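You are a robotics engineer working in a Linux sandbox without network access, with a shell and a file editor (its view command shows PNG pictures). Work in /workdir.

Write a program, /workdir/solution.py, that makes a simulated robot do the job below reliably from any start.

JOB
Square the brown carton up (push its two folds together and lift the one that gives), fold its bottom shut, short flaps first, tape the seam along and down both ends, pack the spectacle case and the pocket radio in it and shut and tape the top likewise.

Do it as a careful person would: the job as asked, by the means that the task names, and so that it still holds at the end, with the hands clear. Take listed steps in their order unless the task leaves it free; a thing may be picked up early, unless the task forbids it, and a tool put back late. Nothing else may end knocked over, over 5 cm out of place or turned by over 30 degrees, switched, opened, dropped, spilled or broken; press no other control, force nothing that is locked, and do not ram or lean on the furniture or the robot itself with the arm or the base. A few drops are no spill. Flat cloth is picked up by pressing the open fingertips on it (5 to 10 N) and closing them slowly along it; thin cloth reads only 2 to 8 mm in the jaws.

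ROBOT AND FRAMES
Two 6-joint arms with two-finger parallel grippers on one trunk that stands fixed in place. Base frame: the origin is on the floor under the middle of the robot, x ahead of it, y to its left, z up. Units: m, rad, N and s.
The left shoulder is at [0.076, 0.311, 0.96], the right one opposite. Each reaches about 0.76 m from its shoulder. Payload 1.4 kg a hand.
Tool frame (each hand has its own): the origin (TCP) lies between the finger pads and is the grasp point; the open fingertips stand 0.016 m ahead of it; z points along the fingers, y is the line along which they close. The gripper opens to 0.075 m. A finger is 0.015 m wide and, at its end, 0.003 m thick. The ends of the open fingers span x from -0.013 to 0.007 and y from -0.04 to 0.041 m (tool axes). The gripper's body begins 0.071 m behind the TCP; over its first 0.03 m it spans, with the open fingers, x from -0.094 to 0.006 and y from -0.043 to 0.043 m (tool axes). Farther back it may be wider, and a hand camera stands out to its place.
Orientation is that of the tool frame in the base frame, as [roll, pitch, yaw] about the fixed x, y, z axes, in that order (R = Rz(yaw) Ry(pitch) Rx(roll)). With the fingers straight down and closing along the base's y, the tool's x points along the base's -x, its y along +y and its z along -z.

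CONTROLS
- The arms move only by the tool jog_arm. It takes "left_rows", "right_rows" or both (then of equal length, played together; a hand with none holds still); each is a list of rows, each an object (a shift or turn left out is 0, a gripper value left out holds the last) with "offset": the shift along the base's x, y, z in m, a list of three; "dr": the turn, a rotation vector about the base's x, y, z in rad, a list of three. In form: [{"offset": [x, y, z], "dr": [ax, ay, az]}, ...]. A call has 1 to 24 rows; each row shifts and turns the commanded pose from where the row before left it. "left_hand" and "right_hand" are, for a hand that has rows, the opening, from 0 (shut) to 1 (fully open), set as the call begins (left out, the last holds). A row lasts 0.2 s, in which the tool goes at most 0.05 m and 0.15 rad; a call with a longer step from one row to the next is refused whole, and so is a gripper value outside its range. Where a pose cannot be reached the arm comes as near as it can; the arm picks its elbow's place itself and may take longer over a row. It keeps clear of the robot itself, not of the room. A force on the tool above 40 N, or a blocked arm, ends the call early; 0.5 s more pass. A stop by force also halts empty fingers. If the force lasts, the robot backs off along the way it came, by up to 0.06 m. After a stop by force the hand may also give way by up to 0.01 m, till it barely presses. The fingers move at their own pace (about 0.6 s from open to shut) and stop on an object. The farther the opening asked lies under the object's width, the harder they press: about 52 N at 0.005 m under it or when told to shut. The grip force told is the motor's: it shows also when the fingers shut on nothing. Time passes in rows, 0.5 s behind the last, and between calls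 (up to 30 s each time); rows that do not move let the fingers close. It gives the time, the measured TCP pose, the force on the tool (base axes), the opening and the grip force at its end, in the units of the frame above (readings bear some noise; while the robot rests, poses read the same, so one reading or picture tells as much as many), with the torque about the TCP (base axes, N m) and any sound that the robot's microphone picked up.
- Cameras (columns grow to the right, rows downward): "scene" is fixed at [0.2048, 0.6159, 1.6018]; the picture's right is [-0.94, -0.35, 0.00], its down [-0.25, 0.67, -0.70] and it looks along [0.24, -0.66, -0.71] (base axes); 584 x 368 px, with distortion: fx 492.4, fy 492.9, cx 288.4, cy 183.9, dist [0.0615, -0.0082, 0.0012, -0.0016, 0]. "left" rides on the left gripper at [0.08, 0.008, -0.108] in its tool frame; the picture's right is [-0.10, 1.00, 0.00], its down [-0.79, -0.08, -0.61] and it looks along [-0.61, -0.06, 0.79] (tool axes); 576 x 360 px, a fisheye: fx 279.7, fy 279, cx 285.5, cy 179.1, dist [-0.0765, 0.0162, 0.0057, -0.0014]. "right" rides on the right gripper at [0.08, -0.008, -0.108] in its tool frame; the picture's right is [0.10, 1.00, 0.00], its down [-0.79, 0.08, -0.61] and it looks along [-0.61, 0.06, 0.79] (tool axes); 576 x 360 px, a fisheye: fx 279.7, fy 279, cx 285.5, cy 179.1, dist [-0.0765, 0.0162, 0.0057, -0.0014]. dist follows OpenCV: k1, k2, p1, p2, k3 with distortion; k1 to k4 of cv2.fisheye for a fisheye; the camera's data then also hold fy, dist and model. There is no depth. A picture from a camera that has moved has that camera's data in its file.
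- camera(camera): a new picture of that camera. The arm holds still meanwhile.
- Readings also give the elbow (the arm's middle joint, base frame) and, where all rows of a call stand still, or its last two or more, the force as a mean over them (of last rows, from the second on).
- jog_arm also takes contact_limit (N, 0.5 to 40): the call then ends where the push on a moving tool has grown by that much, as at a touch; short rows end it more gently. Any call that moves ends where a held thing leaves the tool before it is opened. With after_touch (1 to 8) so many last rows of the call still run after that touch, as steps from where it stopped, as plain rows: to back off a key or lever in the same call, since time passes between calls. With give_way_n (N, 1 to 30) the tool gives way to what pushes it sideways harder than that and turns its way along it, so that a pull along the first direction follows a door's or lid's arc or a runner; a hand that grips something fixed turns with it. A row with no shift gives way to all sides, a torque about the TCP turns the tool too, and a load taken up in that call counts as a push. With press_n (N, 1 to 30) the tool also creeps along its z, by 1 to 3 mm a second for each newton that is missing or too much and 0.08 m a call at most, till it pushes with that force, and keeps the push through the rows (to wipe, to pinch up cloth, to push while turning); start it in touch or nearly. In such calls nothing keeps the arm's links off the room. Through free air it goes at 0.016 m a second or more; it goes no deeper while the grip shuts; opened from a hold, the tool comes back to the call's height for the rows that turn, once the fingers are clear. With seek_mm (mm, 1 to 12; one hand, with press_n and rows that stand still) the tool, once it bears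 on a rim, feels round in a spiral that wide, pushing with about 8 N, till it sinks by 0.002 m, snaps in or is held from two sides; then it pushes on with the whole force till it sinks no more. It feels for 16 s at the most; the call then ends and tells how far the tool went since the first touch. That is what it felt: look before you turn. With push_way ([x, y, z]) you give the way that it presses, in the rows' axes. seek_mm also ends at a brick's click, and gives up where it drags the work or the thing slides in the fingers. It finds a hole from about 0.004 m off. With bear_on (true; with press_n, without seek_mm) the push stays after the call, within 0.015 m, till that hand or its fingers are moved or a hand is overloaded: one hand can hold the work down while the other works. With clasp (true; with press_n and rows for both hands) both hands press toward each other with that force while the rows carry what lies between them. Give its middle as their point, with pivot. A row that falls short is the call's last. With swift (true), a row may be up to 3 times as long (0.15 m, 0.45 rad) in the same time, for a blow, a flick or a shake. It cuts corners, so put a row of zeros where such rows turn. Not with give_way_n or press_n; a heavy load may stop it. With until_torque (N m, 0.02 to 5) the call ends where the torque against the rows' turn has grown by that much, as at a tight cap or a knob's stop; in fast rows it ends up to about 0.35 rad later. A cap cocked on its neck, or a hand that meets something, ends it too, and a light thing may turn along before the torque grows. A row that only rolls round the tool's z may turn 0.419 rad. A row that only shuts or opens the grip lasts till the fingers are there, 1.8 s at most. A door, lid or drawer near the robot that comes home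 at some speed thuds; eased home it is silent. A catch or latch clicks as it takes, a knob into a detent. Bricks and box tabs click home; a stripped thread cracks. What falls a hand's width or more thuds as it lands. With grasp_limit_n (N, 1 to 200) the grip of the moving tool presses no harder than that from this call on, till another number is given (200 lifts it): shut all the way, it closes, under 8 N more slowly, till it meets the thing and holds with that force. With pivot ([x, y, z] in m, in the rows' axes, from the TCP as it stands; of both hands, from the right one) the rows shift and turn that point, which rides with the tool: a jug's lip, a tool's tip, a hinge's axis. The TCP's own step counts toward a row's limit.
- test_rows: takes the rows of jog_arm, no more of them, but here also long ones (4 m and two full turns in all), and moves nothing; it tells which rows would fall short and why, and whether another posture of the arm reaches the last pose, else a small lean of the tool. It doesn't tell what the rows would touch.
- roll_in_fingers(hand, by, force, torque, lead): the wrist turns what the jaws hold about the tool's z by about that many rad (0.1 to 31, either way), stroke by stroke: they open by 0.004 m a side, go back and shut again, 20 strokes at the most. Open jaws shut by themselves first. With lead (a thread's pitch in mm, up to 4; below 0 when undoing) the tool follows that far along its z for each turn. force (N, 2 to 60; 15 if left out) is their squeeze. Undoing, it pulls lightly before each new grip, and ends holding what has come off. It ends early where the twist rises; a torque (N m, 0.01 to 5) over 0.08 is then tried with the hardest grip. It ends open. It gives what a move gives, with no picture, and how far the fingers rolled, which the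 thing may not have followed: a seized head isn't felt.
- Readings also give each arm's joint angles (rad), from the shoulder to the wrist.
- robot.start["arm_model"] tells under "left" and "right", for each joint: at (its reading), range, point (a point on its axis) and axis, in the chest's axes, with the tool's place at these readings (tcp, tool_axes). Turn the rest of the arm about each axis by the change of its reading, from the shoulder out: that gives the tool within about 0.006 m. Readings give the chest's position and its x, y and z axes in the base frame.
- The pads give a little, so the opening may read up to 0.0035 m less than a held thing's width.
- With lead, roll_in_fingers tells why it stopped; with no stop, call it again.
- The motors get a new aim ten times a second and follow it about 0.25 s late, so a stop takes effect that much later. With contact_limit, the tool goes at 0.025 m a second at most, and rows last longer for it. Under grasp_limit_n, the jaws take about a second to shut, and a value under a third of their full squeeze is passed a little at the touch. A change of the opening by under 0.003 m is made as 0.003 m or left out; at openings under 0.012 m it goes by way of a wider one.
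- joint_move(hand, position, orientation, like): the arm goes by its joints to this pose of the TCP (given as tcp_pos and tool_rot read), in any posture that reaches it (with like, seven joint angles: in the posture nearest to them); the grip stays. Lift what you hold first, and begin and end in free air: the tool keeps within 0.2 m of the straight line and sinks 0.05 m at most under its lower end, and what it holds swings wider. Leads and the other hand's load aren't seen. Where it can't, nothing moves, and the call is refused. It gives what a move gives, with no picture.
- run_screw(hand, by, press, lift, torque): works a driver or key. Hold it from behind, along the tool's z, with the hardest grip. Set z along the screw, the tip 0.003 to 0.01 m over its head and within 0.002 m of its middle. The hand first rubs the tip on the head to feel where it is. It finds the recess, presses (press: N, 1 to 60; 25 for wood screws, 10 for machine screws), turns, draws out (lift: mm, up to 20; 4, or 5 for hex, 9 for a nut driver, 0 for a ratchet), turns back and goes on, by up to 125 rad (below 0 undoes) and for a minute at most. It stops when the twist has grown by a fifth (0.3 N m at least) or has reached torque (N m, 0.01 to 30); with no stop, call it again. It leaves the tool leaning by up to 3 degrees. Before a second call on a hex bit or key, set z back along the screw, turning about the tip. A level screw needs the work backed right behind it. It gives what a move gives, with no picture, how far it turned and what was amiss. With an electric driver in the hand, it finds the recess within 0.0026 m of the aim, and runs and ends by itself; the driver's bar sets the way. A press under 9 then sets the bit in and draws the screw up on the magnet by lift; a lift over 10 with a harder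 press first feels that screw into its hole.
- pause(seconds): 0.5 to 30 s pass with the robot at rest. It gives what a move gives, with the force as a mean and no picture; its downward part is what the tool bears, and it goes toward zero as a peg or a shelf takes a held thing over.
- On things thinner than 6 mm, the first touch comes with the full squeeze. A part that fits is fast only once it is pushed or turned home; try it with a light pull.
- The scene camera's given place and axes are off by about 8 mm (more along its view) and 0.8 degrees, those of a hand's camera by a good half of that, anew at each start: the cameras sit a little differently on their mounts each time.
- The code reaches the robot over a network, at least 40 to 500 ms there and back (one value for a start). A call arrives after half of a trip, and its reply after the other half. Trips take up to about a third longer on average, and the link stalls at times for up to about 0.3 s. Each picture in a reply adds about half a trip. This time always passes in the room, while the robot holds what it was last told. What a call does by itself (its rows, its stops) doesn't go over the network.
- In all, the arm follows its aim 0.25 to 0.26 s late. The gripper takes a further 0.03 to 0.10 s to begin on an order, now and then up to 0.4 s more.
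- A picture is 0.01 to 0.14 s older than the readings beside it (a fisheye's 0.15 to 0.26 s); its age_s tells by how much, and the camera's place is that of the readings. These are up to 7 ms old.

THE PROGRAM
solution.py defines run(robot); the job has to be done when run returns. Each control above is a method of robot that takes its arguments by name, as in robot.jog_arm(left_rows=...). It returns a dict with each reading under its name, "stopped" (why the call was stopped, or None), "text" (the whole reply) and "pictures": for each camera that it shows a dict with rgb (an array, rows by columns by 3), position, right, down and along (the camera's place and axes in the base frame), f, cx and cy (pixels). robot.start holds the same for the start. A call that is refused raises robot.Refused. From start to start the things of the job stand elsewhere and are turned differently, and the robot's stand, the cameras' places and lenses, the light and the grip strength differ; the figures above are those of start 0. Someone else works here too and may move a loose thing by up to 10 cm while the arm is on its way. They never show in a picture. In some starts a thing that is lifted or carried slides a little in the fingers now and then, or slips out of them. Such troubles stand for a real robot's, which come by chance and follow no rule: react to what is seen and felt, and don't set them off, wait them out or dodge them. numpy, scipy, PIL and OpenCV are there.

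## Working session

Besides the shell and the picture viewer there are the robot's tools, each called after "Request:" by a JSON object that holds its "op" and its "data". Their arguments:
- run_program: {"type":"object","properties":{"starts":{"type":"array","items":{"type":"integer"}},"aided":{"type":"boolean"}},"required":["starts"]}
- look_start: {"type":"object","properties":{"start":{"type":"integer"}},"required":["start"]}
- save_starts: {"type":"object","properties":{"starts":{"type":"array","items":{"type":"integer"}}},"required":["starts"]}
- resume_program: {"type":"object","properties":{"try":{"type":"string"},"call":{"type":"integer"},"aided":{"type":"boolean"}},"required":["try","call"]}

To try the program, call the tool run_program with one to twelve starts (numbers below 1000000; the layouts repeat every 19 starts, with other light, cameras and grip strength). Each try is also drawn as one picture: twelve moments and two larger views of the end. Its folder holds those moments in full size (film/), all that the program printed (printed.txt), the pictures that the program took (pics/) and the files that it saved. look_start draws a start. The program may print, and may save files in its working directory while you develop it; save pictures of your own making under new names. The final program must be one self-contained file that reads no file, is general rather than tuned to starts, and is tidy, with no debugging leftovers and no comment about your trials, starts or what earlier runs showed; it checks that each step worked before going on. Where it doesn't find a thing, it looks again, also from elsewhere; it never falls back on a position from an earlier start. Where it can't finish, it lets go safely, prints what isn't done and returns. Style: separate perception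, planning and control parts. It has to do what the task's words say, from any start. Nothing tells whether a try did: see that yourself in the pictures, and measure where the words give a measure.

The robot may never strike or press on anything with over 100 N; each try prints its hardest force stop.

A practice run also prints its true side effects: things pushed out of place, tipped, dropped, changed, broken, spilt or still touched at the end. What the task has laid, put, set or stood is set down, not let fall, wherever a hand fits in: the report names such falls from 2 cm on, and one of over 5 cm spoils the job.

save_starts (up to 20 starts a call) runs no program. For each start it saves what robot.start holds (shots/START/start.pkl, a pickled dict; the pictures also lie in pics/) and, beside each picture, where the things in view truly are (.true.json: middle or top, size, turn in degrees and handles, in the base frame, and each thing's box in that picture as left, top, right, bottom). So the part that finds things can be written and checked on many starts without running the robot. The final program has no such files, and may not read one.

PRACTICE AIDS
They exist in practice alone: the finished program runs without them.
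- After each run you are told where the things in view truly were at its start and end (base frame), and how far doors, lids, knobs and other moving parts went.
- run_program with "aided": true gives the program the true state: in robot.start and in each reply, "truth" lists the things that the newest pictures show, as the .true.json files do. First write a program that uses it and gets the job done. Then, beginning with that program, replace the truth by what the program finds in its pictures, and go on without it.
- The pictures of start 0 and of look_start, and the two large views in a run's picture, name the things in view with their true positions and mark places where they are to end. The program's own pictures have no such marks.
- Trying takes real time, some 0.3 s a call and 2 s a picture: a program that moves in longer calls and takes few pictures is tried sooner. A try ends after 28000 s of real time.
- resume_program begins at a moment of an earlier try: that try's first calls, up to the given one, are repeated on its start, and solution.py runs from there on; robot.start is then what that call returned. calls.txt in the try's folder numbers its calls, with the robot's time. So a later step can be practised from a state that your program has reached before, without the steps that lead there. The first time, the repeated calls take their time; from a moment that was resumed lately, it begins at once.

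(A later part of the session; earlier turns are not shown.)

```bash
cd /workdir; cat dev/src/7_skills.py
```

```text
# ======================================================================================================================
# Skills
# ======================================================================================================================
class Worker:
    """What the robot can do at this table. Each skill looks before it touches and checks what came of it."""

    def __init__(self, robot):
        self.world, self.arms = World(), Arms(robot, Calibration())
        self.eyes = Eyes(self.arms, self.world)
        self.holding, self.taken, self.slipped, self.packing, self.tape_laid = {}, {}, set(), None, False

    # ---------------------------------------------------------------------------------------------- going and looking
    def go(self, aims, gap=None, boxes=None):
        """Takes the hands to their aims, first the one whose aim is freer of the other arm."""
        def freedom(hand):
            spheres = ARMS[hand].spheres(ARMS[hand].solve(*aims[hand].pose())[0], self.arms.shape(hand))
            return room(spheres, [], self.arms.spheres(OTHER[hand]))[spheres[:, 2] > TABLE + 0.06].min()

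        for hand in sorted(aims, key=freedom, reverse=True):
            self.arms.travel(hand, aims[hand], boxes or self.world.obstacles(), gap)

    def survey(self):
        unseen = [span((0.2, -0.9, 0.7), (1.2, 0.6, 0.81)), span((0.57, -0.9, 0.7), (1.2, 0.6, 1.01))]
        views = []
        for eyes, targets in ((((0.27, 0.15, 1.15), (0.27, -0.42, 1.15)), (0.03, -0.4)),
                              (((0.33, 0.0, 1.1), (0.35, -0.6, 1.1)), (0.12, -0.55)),
                              (((0.35, 0.33, 1.1), (0.3, -0.22, 1.12)), (0.22, -0.22))):
            for hand, eye, y in zip(HANDS, eyes, targets):
                aim = viewpoint(hand, np.array([0.5, y, TABLE]), np.array(eye), unseen, self.arms.spheres(OTHER[hand]))
                self.go({hand: aim}, OPEN, unseen)
            views += self.eyes.shoot() if views else self.eyes.first_views()
            if self.eyes.survey(views):
                return
        raise Trouble('not all things of the job were found')

    def lookout(self, hand, thing, offset, boxes=()):
        """An aim from which the hand's camera sees a thing; the offset is ahead, outward and up from it."""
        eye = thing.centre + np.multiply(offset, [1, -SIDES[hand], 1])
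        return viewpoint(hand, thing.centre, eye, [*self.world.obstacles(), *thing.hull(), *boxes],
                         self.arms.spheres(OTHER[hand]))

    def stand_by(self, hand, carton):
        """Takes an idle hand to where it sees the carton and leaves room round it and above it."""
        kept_free = Box(carton.place + TABLE * UP, yawed(carton.yaw), np.array([0.2, 0.18, 0.42]))
        self.go({hand: self.lookout(hand, carton, (-0.1, 0.4, 0.24), [kept_free])})

    def free_hands(self):
        return [hand for hand in HANDS if hand not in self.holding and not self.arms.load[hand]]

    def inspect(self, name):
        """Finds a thing anew, with the free hands' cameras taken to one good viewpoint after another.

        The carton is looked at from both sides, a smaller thing by the hand on its side, an item also in the carton.
        """
        thing, carton = self.world.things[name], self.world.carton
        nearer = 'left' if name != Gun.name and (thing.y > -0.2 or carton.holds(thing)) else 'right'
        hands = [hand for hand in self.free_hands() if name == Carton.name or hand == nearer]
        outlooks = [(thing, offset) for offset in ((-0.17, 0.2, 0.24), (-0.05, 0.24, 0.2), (-0.2, 0.13, 0.32))]
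        if isinstance(thing, Item) and carton.shut:
            inward = [(carton, (-0.03, 0.03, 0.27)), (carton, (-0.01, 0.0, 0.32))]
            outlooks = inward + outlooks if carton.holds(thing) else outlooks + inward
        elif name == Gun.name:
            outlooks += [(thing.at((x, y), 0), (-0.2, 0.1, 0.32)) for x, y in ((0.7, -0.5), (0.45, -0.6))]
        for target, offset in outlooks:
            for hand in hands:
                self.go({hand: self.lookout(hand, target, offset)})
            if self.eyes.locate(name, self.eyes.shoot()):
                return self.world.things[name]
        raise Trouble(f'the {name} is not to be seen as it should be')

    def check(self, name):
        """Finds a thing anew, from where the cameras are if that will do. Gives it."""
        return self.world.things[name] if self.eyes.locate(name, self.eyes.shoot()) else self.inspect(name)

    def approach(self, name, plan, gap):
        """Takes the hands to the first aims of a plan for a thing, anew if the thing proves to be elsewhere.

        The plan gives those aims and the rest of itself; this gives that rest.
        """
        confirmed = None
        for _ in range(5):
            thing = self.world.things[name]
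            aims, rest = plan(thing)
            self.go(aims, gap)
            if self.holding or self.eyes.locate(name, self.eyes.shoot(), wary=True) or thing is confirmed:
                if thing.apart(self.world.things[name]) < 0.02:
                    return rest
            else:
                confirmed = self.inspect(name)
                for hand in set(self.free_hands()) - set(aims):
                    self.stand_by(hand, self.world.carton)
        raise Trouble(f'the {name} does not stay where it is')

    def recover(self):
        """Frees the hands after something has gone wrong. A thing that is still in the fingers stays there."""
        arms, world = self.arms, self.world
        self.holding.clear()
        arms.wait(1)
        for hand in HANDS:
            grasp = arms.load[hand]
            if grasp and not arms.grips(hand, grasp):
                held, arms.load[hand] = arms.held(hand), None
                thing = grasp.kind(*held.centre[:2], bearing(held.axes[:, 0]))
                world.put(*thing.dropped())
                self.slipped.add(thing.name)
            arms.aim[hand], arms.bias[hand] = Aim(*arms.pose(hand), at=ZERO), np.zeros(6)
            arms.anchor(hand)
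        arms.send({hand: [arms.aim[hand]] for hand in HANDS}, 0.01)
        boxes = [box for thing in world.things.values() for box in thing.parts()]
        for hand in HANDS:
            if not arms.load[hand] and arms.gap(hand) > 0.001:
                arms.grip(hand, min(arms.gap(hand) + 0.015, OPEN), grasp_limit_n=200)
            if room(arms.spheres(hand), world.obstacles()).min() < 0.025:
                shift = way_out(hand, *arms.pose(hand), arms.shape(hand), boxes, arms.spheres(OTHER[hand]))
                arms.send({hand: [arms.aim[hand].moved(shift)]}, 0.012)

    # ---------------------------------------------------------------------------------------------------- squaring up
    def drag(self, target):
        """Slides the flat carton to a place under two fingertips. Pressing arms flex, so they aim a little short."""
        def spot(hand, carton):
            return carton.place + {'left': -0.145, 'right': 0.12}[hand] * carton.along + (TABLE + 3 * CARD) * UP

        def plan(carton):
            boxes = self.world.surroundings()
            axes = {hand: attitude(hand, [spot(hand, carton) + 0.05 * UP, spot(hand, carton), spot(hand, target)],
                                   [0, 0, 1], [boxes] * 3, tilt=30)[0] for hand in HANDS}
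            return {hand: Aim(spot(hand, carton) + 0.05 * UP, axes[hand](0)) for hand in HANDS}, axes

        def aims_at(share, up=0.0, force=6.0):
            there = carton.toward(target.at(target.place - 0.007 * heading(-15), target.yaw + 2), share)
            points = {hand: spot(hand, there) + landed[hand] + up * UP for hand in HANDS}
            return {hand: Aim(points[hand], axes[hand](share), -force * UP).bearable(hand, 0.055) for hand in HANDS}

        axes = self.approach(Carton.name, plan, 0.0)
        carton, landed = self.world.carton, dict.fromkeys(HANDS, ZERO)
        self.arms.reach(aims_at(0, 0.015, 0), within=0.005)
        landed = {hand: error * [1, 1, 0] for hand, error in self.arms.track(aims_at, [0, 0], 0.012, UP).items()}
        note('drag', 0, *landed.values())
        shares = [*np.linspace(0, 1, 2 + int(carton.apart(target) / 0.02)), 1]
        for first, last in pairwise(shares):
            self.arms.track(aims_at, thirds(first, last), feel=UP)
            note('drag', last, *map(self.arms.point, HANDS))
        self.arms.sweep(lambda up: aims_at(1, up, 0), [0, 0.05])
        self.world.put(carton.toward(target, 1))

    def prise(self, push, attitude):
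        """Pushes the flat carton's folds together till the right one lifts, and lets it sink back as far as it will."""
        def plan(carton):
            squaring = Squaring(carton, attitude)
            return {'left': squaring.backing(0, 0, 0.04), 'right': squaring.prising(0, 0.032, 0.04)}, None

        def beside(off, force=0.0):
            return {'left': squaring.backing(0, force=0.5 * force * along - 6 * UP),
                    'right': squaring.prising(0, off, 0, -force * along - 3 * UP)}

        def pushing(corner):
            force = np.interp(corner, [12, 25, 45], [push, 11, 6])
            way = unit(squaring.left_fold + 0.08 * along - squaring.right_fold(corner))
            return {'left': squaring.backing(corner, force=0.9 * force * along - 6 * UP),
                    'right': squaring.prising(corner, force=force * way)}

        def easing(corner):
            return {'left': squaring.backing(30, force=2 * along - 3 * UP),
                    'right': squaring.prising(corner, 0.004 + 0.02 * (45 - corner) / 30)}

        self.approach(Carton.name, plan, 0.0)
        squaring, along = Squaring(self.world.carton, attitude), self.world.carton.along
        self.world.put(squaring.raised(11), squaring.raised(2), squaring.raised(30))
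        self.arms.reach({hand: aim.moved(0.012 * UP) for hand, aim in beside(0.032).items()})
        self.arms.sweep(beside, [0.032], 0.006)
        self.arms.sweep(lambda force: beside(0, force), [6], 0.0045)
        self.arms.sweep(pushing, [2], 0.01)
        self.arms.sweep(pushing, np.linspace(2, 14, 8))
        self.arms.sweep(pushing, np.linspace(16, 45, 14))
        self.arms.sweep(easing, np.linspace(42, 14, 8))
        self.arms.send({'left': [squaring.backing(20, 0.004, 0.006), squaring.backing(20, 0.015, 0.04)],
                        'right': [squaring.prising(14, 0.035), squaring.prising(14, 0.035, 0.04)]})

    def erect(self):
        """Raises the walls past square and holds them there, so that they spring back to square."""
        def plan(carton):
            squaring = Squaring(carton)
            return {'left': squaring.backing(carton.corner, 0, 0.04),
                    'right': squaring.ramping(carton.corner, 0.042, 0.01)}, None

        def raising(corner):
            push = np.interp(corner, [12, 45, 90, 110, 125], [8, 4, 3, 1, 0])
            down = np.interp(corner, [12, 30, 70, 90, 125], [0, 1, 3, 4, 5])
            stand = np.interp(corner, [45, 90], [6, 3])
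            return {'left': squaring.backing(corner, force=0.8 * push * along - stand * UP),
                    'right': squaring.ramping(corner, force=-push * along - down * UP)}

        self.approach(Carton.name, plan, 0.0)
        corner, along, squaring = self.world.carton.corner, self.world.carton.along, Squaring(self.world.carton)
        self.world.put(*map(squaring.raised, (106, 80, 55, 30, 11)))
        self.arms.reach({'left': squaring.backing(corner, 0, 0.012), 'right': squaring.ramping(corner, 0.032)})
        self.arms.send({'left': [squaring.backing(corner, force=-6 * UP)], 'right': [squaring.ramping(corner, 0.005)]},
                       step=0.006)
        self.arms.sweep(raising, [corner], 0.0045)
        self.arms.sweep(raising, np.linspace(corner, 106, 2 + int((106 - corner) / 4)))
        self.arms.send({'left': [squaring.backing(90, 0.008, 0.005), squaring.backing(90, 0.025, 0.035)]})
        self.go({'left': self.lookout('left', squaring.raised(135), (-0.15, 0.26, 0.24))},
                boxes=self.world.surroundings() + self.world.carton.parts())
        self.arms.send({'right': [raising(corner)['right'] for corner in np.linspace(108, 140, 11)]})
        self.arms.wait(4)
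        self.arms.send({'right': [squaring.ramping(corner, force=-UP) for corner in np.linspace(135, 110, 6)]
                        + [squaring.ramping(110 - back, 0.0007 * back, 0.0007 * back) for back in range(4, 41, 5)]})
        self.world.put(*map(squaring.raised, (88, 60, 30, 11)))

    def feel_pinch(self, what):
        if not 0.001 < self.arms.gap('left') < 2 * CARD:
            raise Trouble(f'the {what} is not between the fingers')

    def upend(self, target):
        """Stands the lying carton up at a place, with its near mouth on top. Where no flap is felt, it may stand."""
        def plan(carton):
            upending = Upending(carton, target).choose_pinch(self.world.surroundings())
            return {'left': upending.astride(Upending.BACK)}, upending.pinch

        self.stand_by('right', min(self.world.carton, target, key=lambda carton: carton.y))
        arms, pinch = self.arms, self.approach(Carton.name, plan, Upending.GAP)
        upending = Upending(self.world.carton, target, pinch)
        arms.reach({'left': upending.astride(0.048)}, within=0.004)
        arms.send({'left': [upending.astride(0), upending.aim(0).moved(0.008 * UP, 0.4 * UP)]}, 0.012)
        arms.grip('left', 0.0, 7, grasp_limit_n=30)
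        note('upend', 0, arms.gap('left'))
        self.world.put(replace(upending.carton, lying=False), upending.carton)
        self.feel_pinch('flap')
        self.world.put(target, upending.carton, replace(target, lying=True))
        for first in np.arange(0.04, 1, 0.12):
            errors = arms.track(lambda share: {'left': upending.aim(share, force=0.7 * (share < 0.95) * UP)},
                                np.linspace(first, first + 0.12, 5)[1:])
            note('upend', first + 0.12, arms.gap('left'), errors)
        self.feel_pinch('flap')
        if norm(errors['left']) < 0.012:
            self.world.put(target)
        arms.grip('left', 0.03, grasp_limit_n=200)
        arms.send({'left': [upending.aim(1, back) for back in (0.01, 0.06)]})

    # ------------------------------------------------------------------------------ moving the carton between two tips
    def clasp(self, clasping_for):
        """Takes the carton between two fingertips and makes the move that a function gives for it."""
        def plan(carton):
            clasping = clasping_for(carton)
            axes = clasping.attitudes(self.world.surroundings())[0]
            aims = {hand: Aim(clasping.spot(hand, 0, clasping.apart + 0.035), axes[hand](0)) for hand in HANDS}
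            return aims, (clasping, axes)

        def aims_at(share, off=0.0):
            along, push = clasping.along(share), 0.0 if off else clasping.force
            return {hand: Aim(clasping.spot(hand, share, half + off), axes[hand](share), -side * push * along,
< truncated lines 252-358 >
...ewed(hand, thing, self.world.obstacles(thing.name))[0]
            return {hand: skewed.before(thing)}, skewed

        skewed, thing = self.approach(grasp.kind.name, plan, grasp.opening), self.world.things[grasp.kind.name]
        self.arms.reach({hand: skewed.before(thing, 0.05)})
        self.pick_up(hand, grasp, thing, skewed)
        self.arms.send({hand: [skewed.on(thing, rise)]})
        return thing

    def lay(self, hand, thing, grasp, away=UP):
        """Lowers the thing in the hand on to its place from a little above that, opens the fingers and moves away."""
        self.arms.reach({hand: grasp.on(thing, 0.015)}, 0.012, 0.004)
        self.arms.send({hand: [grasp.on(thing), grasp.on(thing, 0, -thing.WEIGHT * UP)]}, 0.005)
        self.arms.load[hand] = None
        self.world.put(thing)
        self.arms.send({hand: [grasp.on(thing, -0.002)]}, 0.005)
        self.arms.grip(hand, grasp.width + (0.03 if isinstance(thing, Gun) else 0.01))
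        self.arms.send({hand: [grasp.on(thing).moved(far * away) for far in (0.01, 0.08)]}, 0.015)

    def lay_back(self, hand):
        """Lays the thing in the hand down where it was taken."""
        thing = self.taken[hand]
        grasp = self.arms.load[hand].skewed(hand, thing, self.world.obstacles())[0]
        self.go({hand: grasp.on(thing, 0.08)})
        self.lay(hand, thing, grasp)

    def draw_gun(self, gun):
        """Draws the tape gun to where it can be taken."""
        target = reaching_place(gun, self.world)
        self.draw(*drawing_gun(gun, target, self.world.obstacles(Gun.name)), 7)
        self.world.put(target, gun, gun.toward(target, 0.5))

    def right_gun(self, grasp):
        """Takes the tumbled tape gun in a grasp, and lays it down a quarter turn nearer to flat."""
        target = righting_place(self.take('right', grasp, 0.05), grasp, self.world)
        self.go({'right': grasp.on(target, 0.05)})
        self.lay('right', target, grasp, -grasp.on(target).axes[:, 2])
        self.world.put(*target.dropped())

    def gun_in_reach(self):
        """Finds the tape gun and, if it has fallen badly, sees to it that it lies flat within reach. Gives it."""
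        for _ in range(6):
            gun = self.check(Gun.name)
            grasp, easy = carrying_for([gun], self.world)
            note('gun', gun, easy)
            if easy < FEASIBLE:
                self.draw_gun(gun)
            elif gun.posture != FLAT:
                self.right_gun(grasp)
            else:
                return gun
        raise Trouble('the tape gun cannot be taken')

    def move_gun(self, plan, *places):
        """Carries the tape gun low over the table, in a grasp that also suits these places, to where a plan has it."""
        if self.arms.load['right']:
            self.lay_back('right')
        carrying = carrying_for([self.gun_in_reach(), *places], self.world)[0]
        gun = carrying.unwound(self.take('right', carrying, 0.03))
        target, start = carrying.unwound(plan(gun, carrying)), self.arms.aim['right']
        skew = turn_between(carrying.on(gun).axes, start.axes)

        def aims_at(share):
            tcp, axes = carrying.on(gun.toward(target, share), 0.03).pose()
            return {'right': Aim(tcp, turned(skew * (1 - share)) @ axes, at=ZERO)}

        self.arms.track(aims_at, np.linspace(0, 1, 9))
        self.lay('right', target, carrying)
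        if self.check(Gun.name).apart(target) > 0.03:
            raise Trouble('the tape gun does not lie where it should')

    def slide_tray(self, target):
        """Pinches the tray's rim and slides the tray to a place, with what is in it."""
        def plan(tray):
            pinch = pinch_for([tray, target], self.world)[0]
            return {'left': pinch.on(tray, 0.09)}, pinch

        arms, pinch = self.arms, self.approach(Tray.name, plan, RIM_PINCHES[0].opening)
        tray = self.world.things[Tray.name]
        arms.reach({'left': pinch.on(tray, 0.025)})
        arms.send({'left': [pinch.on(tray, 0.004), pinch.on(tray, 0, -3 * UP)]}, 0.006)
        arms.grip('left', 0.0, 7, grasp_limit_n=200)
        note('rim', arms.gap('left'), arms.point('left', pinch.on(tray).at) - tray.centre)
        self.feel_pinch('rim')
        for item in self.world.items:
            self.world.put(tray.carries(item, target), item)
        self.world.put(target, tray)
        for first, last in pairwise([*np.linspace(0, 1, 2 + int(tray.apart(target) / 0.025)), 1]):
            arms.track(lambda share: {'left': pinch.on(tray.toward(target, share))}, thirds(first, last), feel=UP)
            note('slide', last, arms.point('left', arms.aim['left'].at) - arms.aim['left'].point, arms.gap('left'), arms.reading['left_force'])
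        arms.grip('left', 0.02)
        arms.send({'left': [pinch.on(target, 0.01), pinch.on(target, 0.09)]}, 0.015)

    def stand_in_carton(self):
        """Stands the item in the left hand in its place in the carton."""
        packing, grasp = self.packing, self.arms.load['left']
        self.approach(Carton.name, lambda carton: ({'left': grasp.on(packing.way(carton)[0], 0.05)}, None), None)
        over, within, there = packing.way(self.world.carton)
        for aim in (grasp.on(over), grasp.on(within), grasp.on(there, 0.055)):
            self.arms.reach({'left': aim}, within=0.004)
        self.set_down(over, within, there)

    def set_down(self, over, within, there):
        """Lays the item in the left hand down in the carton, and takes the hand out along a packing's way."""
        grasp = self.arms.load['left']
        self.lay('left', there, grasp)
        self.world.put(replace(there, lean=0.0), *there.fallen())
        self.arms.send({'left': [grasp.on(within), grasp.on(over)]})

    def stand_anew(self, item):
        """Takes an item that has fallen into the carton up again, and stands it there."""
        carton, boxes = self.world.carton, self.world.surroundings(item.name)
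        self.slipped.discard(item.name)
        self.packing = packing = max(PACKINGS[type(item)], key=lambda packing: packing.ease(packing.way(carton), boxes))
        grasp, (over, within, there) = packing.grasp, packing.way(carton)
        lying = packing.retaking(item, carton)
        self.stand_by('right', carton)
        self.go({'left': grasp.on(over)}, item.width + 0.016)
        for aim in (grasp.on(over), grasp.on(within), grasp.on(lying, 0.055)):
            self.arms.reach({'left': aim}, within=0.004)
        self.pick_up('left', grasp, lying, grasp)
        self.set_down(over, within, there)

    def draw(self, hand, aim, force):
        """Draws a thing along under a fingertip that bears on it with a force."""
        self.stand_by(OTHER[hand], self.world.carton)
        self.go({hand: aim(0).moved(0.14 * UP)}, 0.0)
        for up in (0.14, 0.07, 0.012):
            self.arms.reach({hand: aim(0).moved(up * UP)}, within=0.005)
        for share in (0, 0.25, 0.5, 0.75, 1, 1):
            bearing_on = aim(share).moved(ZERO, -force * UP).bearable(hand, 0.07)
            self.arms.track(lambda _: {hand: bearing_on}, range(2), 0.008, UP)
            note('draw', share, self.arms.point(hand) - bearing_on.point, bearing_on.force[2], bearing_on.axes[:, 2])
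        self.arms.send({hand: [aim(1).moved(up * UP) for up in (0, 0.02, 0.14)]})

    # --------------------------------------------------------------------------------------------------------- taping
    def sight_gun(self):
        """Holds the tape gun beyond the carton's right end and looks how it sits in the fingers."""
        carton = self.world.carton
        self.go({'right': Seam(carton, self.arms.load['right']).rolling(0.19, 0.05, 80)})
        for back, aside, up in ((0.08, 0.0, 0.2), (0.05, -0.08, 0.16), (0.12, 0.05, 0.25)):
            eye = carton.top - back * carton.along + aside * carton.across + up * UP
            target = carton.top + 0.17 * carton.along + 0.1 * UP
            self.go({'left': viewpoint('left', target, eye, self.world.obstacles(), self.arms.spheres('right'))}, OPEN)
            if self.eyes.locate_load('right', self.eyes.shoot(('left', 'scene'))):
                return
        raise Trouble('the tape gun is not to be seen in the fingers')

    def press_shut(self):
        """Presses both long flaps down with the left hand's open fingers, and keeps them there."""
        self.approach(Carton.name, lambda carton: ({'left': Seam(carton).pressing(0.075)}, None), 0.05)
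        arms, carton, seam = self.arms, self.world.carton, Seam(self.world.carton)
        arms.reach({'left': seam.pressing(0.055)})
        for up, force in ((0.04, 1), (0.025, 5), (0.007, 8)):
            arms.send({'left': [seam.pressing(up, -force * UP)] * 2}, 0.01)
        error = arms.send({'left': [seam.pressing(0.003, 1.5 * seam.along - 11 * UP).bearable('left', 0.095)]})['left']
        note('pressing', error @ seam.carton.axes)
        away = seam.pressing(0.03).moved(-0.04 * seam.along)
        self.holding['left'] = [seam.pressing(0, -4 * UP), seam.pressing(0.02), away]
        self.world.put(carton.folded(dict.fromkeys(range(4), 90)), carton)
        if abs(error[2]) > 0.012:
            raise Trouble('the long flaps do not shut')

    def stick_tape(self, roller):
        """Sticks the tape low on the right end wall and draws it up, so that it is heard to come off the roll."""
        along, wall, low = roller.seam.along, Seam.WALL, Seam.LOW
        roller.roll((0.18, 0.03, 80), (0.17, -0.02, 80), step=0.02)
        for push in (4.5, 5.5, 6.5):
            roller.roll_each([(place, low, 80) for place in (0.155, 0.145, 0.135)], step=0.02)
            sounds = roller.roll_each([(wall, low, 80, -force) for force in (2, 3.5, push)], feel=along, step=0.007)
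            sounds += roller.roll_each([(wall, up, 80, -push, 1) for up in (-0.035, -0.022)], feel=along)
            if 'rip' in sounds.rpartition('snap')[2]:
                return
            roller.roll((wall, -0.022, 80), (0.155, -0.022, 80))
        raise Trouble('the tape does not stick')

    def start_tape(self, roller):
        """Takes the roller over the carton's right edge, higher if it hangs on that."""
        wall, over, felt, bias, sounds = Seam.WALL, Seam.OVER, roller.felt, self.arms.bias['right'], ''
        stations = [(wall, -0.015, 80, -4.5, 1), (wall, -0.006, 80, -2, 1), (wall, 0.005, 80, -1, 1),
                    (0.119, over + 0.001, 80, -1, 1), (0.11, over, 80, -1, 0), (0.104, over, 80, -1, -2),
                    (0.1, over, 80, -1, -4)]
        for attempt in range(3):
            roller.felt, self.arms.bias['right'] = felt + 0.008 * attempt * UP, bias
            sounds += roller.roll(*stations[2 * bool(attempt):], feel=UP)
            if roller.error @ roller.seam.along < 0.008:
                return sounds + roller.roll_each([(place, over, 79, -1, -6) for place in (0.085, 0.07)], feel=UP)
        raise Trouble('the roller does not get over the first edge')

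    def run_tape(self, roller):
        """Draws the tape along the seam; the left hand makes way and holds the carton down from the side."""
        seam, over = roller.seam, Seam.OVER
        steadying = Seam(self.world.carton, seam.grasp).steadying(self.world.surroundings())
        self.let_go('left')
        self.go({'left': steadying.moved(seam.aside)}, 0.0)
        dips = ((0.06, 70), (0.045, 61), (0.03, 52), (0.005, 45), (-0.02, 40), (-0.045, 37), (-0.07, 35))
        sounds = roller.roll_each([(place, over, dip, -1, -7) for place, dip in dips], feel=UP)
        self.arms.reach({'left': steadying.moved(0.02 * UP)}, within=0.01)
        self.arms.sweep(lambda force: {'left': steadying.moved(ZERO, -force * UP).bearable('left', 0.095)}, (2, 10),
                        step=0.01)
        self.holding['left'] = [steadying, steadying.moved(0.02 * UP), steadying.moved(seam.aside + 0.02 * UP)]
        sounds += roller.roll((-0.088, over, 33, -1, -5), feel=UP)
        return sounds + roller.roll((-0.105, over, 31, -1, -5), (-0.11, over, 30, -1, -2), feel=UP, heed=0)

    def end_tape(self, roller):
        """Takes the roller over the carton's left edge, further if it hangs on that, and down the end wall."""
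        along, sounds = roller.seam.along, ''
        for _ in range(3):
            sounds += roller.roll((-0.122, 0.011, 30, -1, -1), (-0.132, 0.003, 29, -1, -1), (-0.131, -0.014, 28, 0, -1),
                                  feel=UP, heed=0)
            if roller.error[2] < 0.012:
                pushes = ((-0.016, 3), (-0.018, 4.5), (-0.025, 4.5), (-0.035, 4.5))
                return sounds + roller.roll_each([(-Seam.WALL, up, 28, push, -1) for up, push in pushes], feel=along)
            roller.felt = roller.felt - 0.008 * along
        raise Trouble('the roller does not get over the second edge')

    def cut_tape(self, roller):
        """Tilts the tape gun on the left end wall till its blade cuts the tape. Gives the stations off that wall."""
        wall, low = Seam.WALL, Seam.LOW
        tilting = [(low, 28, 4.5)] + [(low, dip, 3.5) for dip in (36, 44, 52, 58)]
        for up, dip, push in [*tilting, (low + 0.012, 60, 2), (-0.02, 62, 1)]:
            if 'snap' in roller.roll((-wall, up, dip, push, -1), feel=roller.seam.along):
                return [(-wall, up, dip), (-wall - 0.012, up, dip)]
        if 'snap' in roller.roll((-wall, up, dip), (-0.15, -0.04, 60), (-0.16, 0.02, 60)):
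            return [(-0.16, 0.02, 60)]
        raise Trouble('the tape is not cut')

    def tape(self):
        """Draws tape from the gun in the right hand up the carton's right end, along its seam and down its left end."""
        self.sight_gun()
        self.press_shut()
        roller = Roller(self.arms, Seam(self.world.carton, self.arms.load['right']))
        self.stick_tape(roller)
        sounds = self.start_tape(roller) + self.run_tape(roller) + self.end_tape(roller)
        off_the_wall = self.cut_tape(roller)
        self.tape_laid = 'snap' not in sounds
        roller.roll(*off_the_wall)
        self.let_go('left')
        roller.roll((-0.15, -0.02, 50), (-0.15, 0.05, 50))
        if not self.tape_laid:
            raise Trouble('the tape has parted on the way')

    def is_taped(self):
        """Looks whether the flaps stay shut and tape covers the whole seam."""
        for offset in ((-0.17, 0.2, 0.24), (-0.08, 0.14, 0.3)):
            for hand in HANDS:
                self.go({hand: self.lookout(hand, self.world.carton, offset)})
            self.world.put(self.world.carton.folded({NEAR: 90, FAR: 90}))
            views = self.eyes.shoot()
            if self.eyes.locate(Carton.name, views):
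                seen, taped = taped_spots([self.eyes.calibration.correct(view) for view in views], self.world.carton)
                note('taped', ''.join('T' if t else 'x' if s else '.' for s, t in zip(seen, taped)))
                if min(self.world.carton.flaps[NEAR:]) > 66 and taped.sum() >= max(seen.sum() - 1, 8):
                    return True
        return False
```

```bash
cd /workdir; sed -n 150,299p dev/src/6_control.py; cat dev/src/8_job.py; cat dev/h_gdrop.py /tmp/o.py
```

```text
        self.follow({hand: [self.command[hand]] * rows}, 0.01, **{hand + '_hand': gap / OPEN}, **options)

    def travel(self, hand, aim, boxes, gap=None):
        """Goes to an aim round the boxes and the other arm, slowly where they are near. The fingers go to `gap`."""
        self.anchor(hand)
        arm, here, shape, other = ARMS[hand], self.joints(hand), self.shape(hand, gap or 0.0), self.spheres(OTHER[hand])
        goal, margin = arm.solve(*aim.pose())
        way = route(arm, here, goal, shape, boxes, other)
        if margin < 0 or way is None:
            raise Trouble(f'the {hand} hand finds no way to {aim.point.round(2)}')
        joints = np.vstack([np.linspace(first, last, 150) for first, last in zip([here, *way], way)])
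        tcp, axes = arm.pose(joints)
        moves = np.maximum(norm(np.diff(tcp, axis=0)), 0.3 * norm(turn_between(axes[:-1], axes[1:])))
        free = room(arm.spheres(joints[1:], shape), boxes, other).min(-1)
        rows = np.cumsum(moves / np.clip(0.55 * free, 0.014, 0.037))
        path = [Aim(tcp[k], axes[k], at=ZERO) for k in np.searchsorted(rows, np.arange(1, rows[-1]))]
        self.bias[hand] = np.zeros(6)
        self.send({hand: path + [aim]}, 0.048, **({} if gap is None else {hand + '_hand': gap / OPEN}))


class Roller:
    """Runs the tape gun's roller over a carton by feel. `felt` is how far the carton has proved to be off its place."""

    def __init__(self, arms, seam):
        self.arms, self.seam, self.felt, self.error = arms, seam, ZERO, ZERO

    def roll(self, *stations, feel=ZERO, step=0.01, heed=0.008):
        """Rolls through the stations, feeling for the carton in the direction `feel`. Gives the sounds on the way."""
        def aims_at(station):
            aim = self.seam.rolling(*station)
            return {'right': aim.moved(self.felt, aim.force)}

        self.arms.sounds = ''
        self.error = self.arms.track(aims_at, stations * (2 if len(stations) == 1 else 1), step, feel)['right']
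        self.felt = np.clip(self.felt + feel * np.clip(self.error @ feel, -heed, heed), -0.025, 0.025)
        note('roll', stations[-1], self.error @ self.seam.carton.axes, self.felt @ self.seam.carton.axes, np.degrees(turn_between(self.seam.rolling(*stations[-1]).axes, self.arms.pose('right')[1]) @ self.seam.carton.axes).round(), (self.arms.reading['right_force'] @ self.seam.carton.axes).round(), self.arms.sounds)
        if norm(self.error) > 0.045:
            raise Trouble('the roller has left its way')
        return self.arms.sounds

    def roll_each(self, stations, **options):
        return ''.join(self.roll(station, **options) for station in stations)


class Eyes:
    """Takes the pictures and keeps the world up to date with them."""

    def __init__(self, arms, world):
        self.arms, self.world, self.calibration, self.tints = arms, world, arms.calibration, {}

    def view(self, name, picture, reading):
        joints = {hand: read_joints(reading, hand) for hand in HANDS}
        shapes = {hand: hand_spheres(reading[hand + '_finger_gap']) for hand in HANDS}
        robot = np.vstack([ARMS[hand].spheres(joints[hand], shapes[hand]) for hand in HANDS])
        view = View(name, picture, joints.get(name), robot, self.tints.get(name))
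        self.tints[name] = view.tint
        return self.calibration.correct(view)

    def shoot(self, names=HANDS + ('scene',)):
        self.arms.wait(0.5)
        return [self.view(name, self.arms.call('camera', camera=name)['pictures'][name], self.arms.reading)
                for name in names]

    def first_views(self):
        """New views and those from the start; the open fingers in them tell where the hands' cameras sit."""
        start = self.arms.robot.start
        views = self.shoot()
        views += [self.view(name, picture, start) for name, picture in start['pictures'].items()]
        for hand in HANDS:
            self.calibration.mount[hand] = mount_shift(hand, [view for view in views if view.name == hand])
        return [self.calibration.correct(view) for view in views]

    def survey(self, views):
        """Looks for all things anywhere on the table. Tells whether those of the job were found."""
        things = [search(views, Carton(0.48, -0.2, -90, corner=2), (0.2, 0.35, 90))[0],
                  search(views, Gun(0.48, -0.45, 0), (0.2, 0.45, 180))[0]]
        for view in views:
            if view.name in HANDS:
                align(view, things)
        sightings = self.calibration.fit(views, things, [], (14, 10, 7, 5, 3, 3))
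        self.calibration.learn(sightings[0])
        things = [sighting.thing for sighting in sightings]
        views = [self.calibration.correct(view) for view in views]
        radio = search(views, Radio(0.48, 0.15, 0), (0.2, 0.3, 90))[0]
        things += [radio, search(views, Case(radio.x, radio.y, radio.yaw), (0.2, 0.2, 90))[0]]
        sightings = self.calibration.fit(views, things, [])
        self.calibration.learn(sightings[0])
        carton, gun, radio, case = (sighting.thing for sighting in sightings)
        tray = search(views, Tray(*(radio.place + case.place)[:2] / 2, case.yaw), (0.06, 0.06, 30))[0]
        leaflet = search(views, Leaflet(0.7, -0.15, -90), (0.18, 0.3, 40))[0]
        carton = carton.at(carton.place, wrap(carton.yaw + 90, 180) - 90)
        for thing in (carton, gun.at(gun.place, wrap(gun.yaw)), radio, case, tray, leaflet):
            self.world.put(thing)
        self.world.front = table_edge(views, np.array([0.05, -0.5, 0]), heading(0), 0.6 * heading(90))[0]
        corner = np.array([self.world.front + 0.02, tray.y + 0.62, 0])
        self.world.left = table_edge(views, corner, heading(-90), 0.15 * heading(0))[1]
        note('survey', [s.agreement for s in sightings], self.world.things, self.world.front, self.world.left)
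        return all(sighting.agreement > 0.42 for sighting in sightings)

    def sighting(self, views, guess, screens, spread=None):
        """Fits a thing to the views, after a search within a spread if one is given.

        Brown things behind a standing carton can draw its flaps away, so it is fitted once more, closely. The tape
        gun's outline fits many a brown corner, so its red has to show as well.
        """
        views = [self.calibration.correct(view) for view in views]
        guess = search(views, guess, spread, screens)[0] if spread else guess
        wide = self.calibration.fit(views, [guess], screens + guess.cover(), (20, 14, 9, 6, 4, 3))[0]
        if isinstance(guess, Gun) and not shows_red(views, wide.thing):
            return wide._replace(agreement=0.0)
        if not isinstance(guess, Carton) or guess.lying:
            return wide
        close = self.calibration.fit(views, [guess.at(wide.thing.place, wide.thing.yaw)], screens, (9, 6, 4, 3))[0]
        return close if close.agreement > wide.agreement - 0.03 else wide

    def locate(self, name, views, wary=False):
        """Fits a thing where it should be, else near there, in each state that it may be in. Tells if it was found.

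        It takes more proof that the thing has another side up; in a wary look also that it is elsewhere.
        """
        def credit(sighting):
            return sighting.worth + 0.06 * (sighting.thing.axes[2] @ expected.axes[2] > 0.7)

        expected, screens, found = self.world.things[name], self.world.surroundings(name), []
        screens += self.world.carton.parts() if name != Carton.name else []
        screens += [box for hand in HANDS if self.arms.load[hand] for box in self.arms.held(hand).parts()]
        states = (expected, *self.world.otherwise[name])
        for guesses, spread in ((states, None), (dict.fromkeys([*states, *expected.fallen()]), expected.roaming)):
            found += [self.sighting(views, guess, screens, spread) for guess in guesses]
            best = max(found, key=credit)
            note('locate', name, found[-len(guesses):])
            if best.worth > 0.78:
                break
        if best.worth < (0.72 if wary and best.thing.apart(expected) >= 0.02 else 0.55):
            return False
        self.calibration.learn(best)
        self.world.put(best.thing)
        return True

    def locate_load(self, hand, views):
        """Finds how a thing sits in the fingers. Tells whether it was seen."""
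        reaches = (30, 20, 14, 9, 6, 4, 3)
        held, agreement, _, _ = self.calibration.fit(views, [self.arms.held(hand)], self.world.obstacles(), reaches)[0]
        tcp, axes = self.arms.pose(hand)
        note('load', agreement, (tcp - held.centre) @ held.axes - self.arms.load[hand].point, np.degrees(turn_between(held.axes.T @ axes, self.arms.load[hand].axes)))
        if agreement > 0.5:
            self.arms.load[hand] = Grasp(held.kind, (tcp - held.centre) @ held.axes, held.axes.T @ axes)
        return agreement > 0.5


# ======================================================================================================================
# The job
# ======================================================================================================================
class Job(Worker):
    """The steps of the job, made of the skills. Each step goes on from the state that the things are found in."""
    TRIES = 6

    def __init__(self, robot):
        super().__init__(robot)
        self.gun_home, self.tray_home, self.prisings, self.tipped = None, None, 0, False

    def open_up(self):
        """Gets the flat carton's folds apart; each time with the fingertips held in another way."""
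        for _ in range(3):
            target = squaring_place(self.world)
            if target.apart(self.world.carton) < 0.01:
                break
            self.drag(target)
            self.check(Carton.name)
        self.prisings += 1
        self.prise(min(19 + self.prisings, 23), Squaring.PRISING_ATTITUDES[(self.prisings - 1) % 3])

    def square_up(self):
        for _ in range(6):
            corner = self.world.carton.corner
            if corner > 86:
                return
            if corner < 6.5:
                self.open_up()
            else:
                self.erect()
            self.check(Carton.name)
        raise Trouble('the carton does not stay square')

    def stand_up(self, place):
        if self.world.carton.lying:
            target = place(replace(self.world.carton, lying=False), self.world)
            self.move_carton(lambda carton, world: upending_place(carton, world, target))
            self.upend(target)
            if self.check(Carton.name).lying:
                raise Trouble('the carton does not stand')

    def move_carton(self, place, tolerance=0.02):
        """Slides the carton to the place that a plan gives for it, unless it is there."""
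        target = place(self.world.carton, self.world)
        for within in (tolerance, 0.03, 0.03):
            if self.world.carton.apart(target) < within:
                return
            self.empty_hands()
            self.clasp(lambda carton: sliding_for(carton, target, self.world.surroundings()))
            self.check(Carton.name)

    def fold_long_flaps(self):
        """Creases each long flap by itself, then folds both right down together so that they stay half shut."""
        for wall in (FAR, NEAR):
            if self.world.carton.flaps[wall] < 20:
                self.stand_by('right', self.world.carton)
                self.crease(wall)
        if min(self.check(Carton.name).flaps[NEAR:]) < 20:
            raise Trouble('a long flap springs back up')
        self.move_carton(taping_place)
        self.fold({'left': Stroke(FAR, -0.003, 90), 'right': Stroke(NEAR, 0.003, 90)})
        self.arms.wait(4)
        note('peek', 'held')
        self.let_go(*HANDS)
        self.world.put(self.world.carton.folded({NEAR: 50, FAR: 50}), self.world.carton.folded({NEAR: 30, FAR: 30}))
        if min(self.check(Carton.name).flaps[NEAR:]) < 42:
            raise Trouble('the long flaps do not stay folded')

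    def fold_bottom(self):
        """Bends both short flaps in so far that they stay level, then folds the long ones over them."""
        if max(self.world.carton.flaps[NEAR:]) < 20:
            self.move_carton(folding_place)
            self.fold(*({'left': Stroke(LEFT, side, 154), 'right': Stroke(RIGHT, side, 154)} for side in (-0.04, 0)))
            self.arms.wait(8)
            note('peek', 'held')
            self.let_go(*HANDS)
            self.world.put(self.world.carton.folded({LEFT: 90, RIGHT: 90}))
        self.fold_long_flaps()

    def fold_top(self):
        """As the bottom, but the right short flap meets the items: it is held down till a long flap lies over it."""
        if max(self.world.carton.flaps[NEAR:]) < 20:
            self.move_carton(folding_place)
            held_down = Stroke(RIGHT, -0.033, 106, hold=6)
            self.fold(*({'left': Stroke(LEFT, side, 157), 'right': held_down} for side in (-0.04, 0)))
            self.arms.wait(8)
            note('peek', 'held')
            self.let_go('left')
            self.world.put(self.world.carton.folded({LEFT: 92}))
            self.crease(FAR)
            self.let_go('right')
            self.world.put(self.world.carton.folded({RIGHT: 90}))
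        self.fold_long_flaps()

    def park_gun(self):
        """Turns the tape gun on the table so that it can be taken for taping."""
        def plan(gun, carrying):
            if self.gun_home is None:
                self.gun_home, self.world.reserved = gun, gun.hull()
            return parking_place(gun, carrying, self.world.carton, self.world)

        self.move_gun(plan)

    def return_gun(self):
        if self.gun_home:
            self.move_gun(lambda gun, carrying: resting_place(self.gun_home, carrying, self.world), self.gun_home)

    def retrieve_gun(self):
        """Finds the tape gun if it has fallen, and lays it ready anew if it cannot be taken for taping."""
        gun = self.check(Gun.name) if self.world.otherwise[Gun.name] else self.world.things[Gun.name]
        if gun.posture != FLAT or TAPING.skewed('right', gun, self.world.obstacles(Gun.name))[1] < FEASIBLE:
            self.park_gun()

    def seal(self):
        """Tapes the upper seam and looks that it holds."""
        if not self.tape_laid:
            if not self.arms.load['right']:
                self.retrieve_gun()
            self.move_carton(lambda carton, world: taping_place(carton, world, 0.3), 0.01)
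            if not self.arms.load['right']:
                self.take('right', TAPING, 0.1)
            self.tape()
        self.empty_hands()
        taped, self.tape_laid = self.is_taped(), False
        if not taped:
            raise Trouble('the seam is not seen to be taped')

    def turn_over(self):
        """Tips the carton on its side and stands it on its bottom.

        It has the same outline either way up; so if it is found standing once it has been tipped, its tape must tell.
        """
        if self.tipped and not self.world.carton.lying:
            self.world.put(replace(self.world.carton, flaps=(90.0,) * 4, shut=False))
            if not self.is_taped():
                self.world.put(replace(self.world.carton, flaps=(0.0,) * 4, shut=True))
        if not self.world.carton.shut:
            self.move_carton(tipping_place)
            self.tipped = True
            self.clasp(Tipping)
            if not self.check(Carton.name).lying:
                raise Trouble('the carton does not lie on its side')
        self.stand_up(packing_place)

    def move_tray(self, target):
        for within in (0.001, 0.025, 0.025):
            if self.world.things[Tray.name].apart(target) < within:
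                return
            self.slide_tray(target)
            self.check(Tray.name)
        raise Trouble('the tray does not get to its place')

    def make_room(self):
        """Slides the tray aside if it is in the way of the work."""
        tray, target = self.world.things[Tray.name], tray_place(self.world)
        if target is not tray:
            self.tray_home = self.tray_home or tray
            self.move_tray(target)
            for item in self.world.items:
                self.check(item.name)

    def return_tray(self):
        if self.tray_home:
            self.world.reserved = self.tray_home.hull()
            self.move_carton(clear_place)
            self.stand_by('right', self.world.carton)
            self.move_tray(self.tray_home)

    def berth(self, name):
        """Sees to it that an item lies in the carton where it should. Gives it."""
        for drawings_left in (2, 1, 0):
            item = self.inspect(name)
            if not self.world.carton.holds(item):
                raise Trouble(f'the {name} is not in the carton')
            if is_berthed(item, self.world.carton) or not drawings_left:
                return item
            self.draw(*drawing_to_berth(item, self.world.carton, self.world.surroundings(name)), 4)
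            self.world.put(item, *item.fallen())

    def pack(self, name):
        """Stands an item in the carton, from wherever it is found."""
        if name in self.world.things and self.world.otherwise[name]:
            self.check(name)
        if name in self.world.things and not self.world.carton.holds(self.world.things[name]):
            self.move_carton(lambda carton, world: packing_place(carton, world, 0.4))
            self.stand_by('right', self.world.carton)
            self.packing = packing_for(self.world.things[name], self.world.carton, self.world.surroundings(name))
            self.take('left', self.packing.grasp, 0.08)
        if self.arms.load['left']:
            self.stand_in_carton()
        item = self.berth(name)
        if name in self.slipped:
            self.stand_anew(item)
            self.berth(name)
        del self.world.things[name]

    def empty_hands(self):
        for hand in HANDS:
            if self.arms.load[hand]:
                self.lay_back(hand)

    def clear_hands(self):
        """Takes the hands back to where they began."""
        self.go({hand: Aim(*read_pose(self.arms.robot.start, hand), at=ZERO) for hand in HANDS}, OPEN)

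    def steps(self):
        return [('finding the things', self.survey),
                ('making room', self.make_room),
                ('squaring the carton up', self.square_up),
                ('standing it bottom up', lambda: self.stand_up(folding_place)),
                ('folding the bottom shut', self.fold_bottom),
                ('laying the tape gun ready', self.park_gun),
                ('taping the bottom', self.seal),
                ('turning the carton over', self.turn_over),
                ('packing the spectacle case', lambda: self.pack(Case.name)),
                ('packing the pocket radio', lambda: self.pack(Radio.name)),
                ('folding the top shut', self.fold_top),
                ('taping the top', self.seal),
                ('putting the tape gun back', self.return_gun),
                ('putting the tray back', self.return_tray),
                ('taking the hands clear', self.clear_hands)]

    def persist(self, step):
        """Does a step; where it goes wrong, frees the hands, looks again and tries anew. Tells whether it got done."""
        for attempt in range(self.TRIES):
            try:
                if attempt:
                    self.recover()
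                    if Carton.name in self.world.things:
                        self.check(Carton.name)
                step()
                return True
            except Exception as trouble:
                note('TROUBLE', trouble)
                print(f'{type(trouble).__name__}: {trouble}.')
        return False

    def give_up(self):
        """Lets go safely and leaves the tape gun and the tray where they belong."""
        for step in (self.recover, self.empty_hands, self.return_gun, self.return_tray, self.clear_hands):
            self.persist(step)


def run(robot):
    job = Job(robot)
    steps = job.steps()
    for number, (name, step) in enumerate(steps):
        note('STEP', name)
        if not job.persist(step):
            job.give_up()
            print('Not done: ' + '; '.join(name for name, _ in steps[number:]) + '.')
            return
    print('The carton is packed and taped.')
# test aid: lets the gun go part way to the sighting pose
import random
_send = Arms.send; GDROP = [1]; END_AFTER = False; SHARE = None
def send_(self, aims, *a, **k):
    names = [sys._getframe(i).f_code.co_name for i in (1, 2, 3)]
    if GDROP[0] and self.load['right'] and names == ['travel', 'go', 'sight_gun'] and 'right' in aims:
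        GDROP[0] -= 1; share = SHARE or random.SystemRandom().uniform(0.4, 1.15); path = aims['right']
        _send(self, {'right': path[:max(1, round(share * len(path)))]}, *a, **k); h = self.held('right')
        print('DROP share %.2f of %d at' % (share, len(path)), h.centre.round(2), 'x', h.axes[:, 0].round(2), 'z', h.axes[:, 2].round(2))
        self.grip('right', 0.05); self.wait(1)
        if END_AFTER:
            JOB[0].recover(); JOB[0].stand_by('right', JOB[0].world.carton); JOB[0].eyes.shoot(); print(TRUTH.get('red tape gun')); raise KeyboardInterrupt
        raise Trouble('test drop')
    return _send(self, aims, *a, **k)
Arms.send = send_
MOST = 6
SHARE = random.SystemRandom().uniform(0.68, 1.1); MOST = 5
_stp = Job.steps
def stp_(self):
    s = _stp(self); return s[:7] + s[-3:]
Job.steps = stp_
_n2 = note
def note(tag, *a):
    if tag == 'gun': both('gun', a[0].posture[:2], _fmt(a[0]), a[1], versus(a[0], TRUTH))
    elif tag == 'draw': print(tag, *map(_fmt, a), file=DETAIL, flush=True)
    else: _n2(tag, *a)
```

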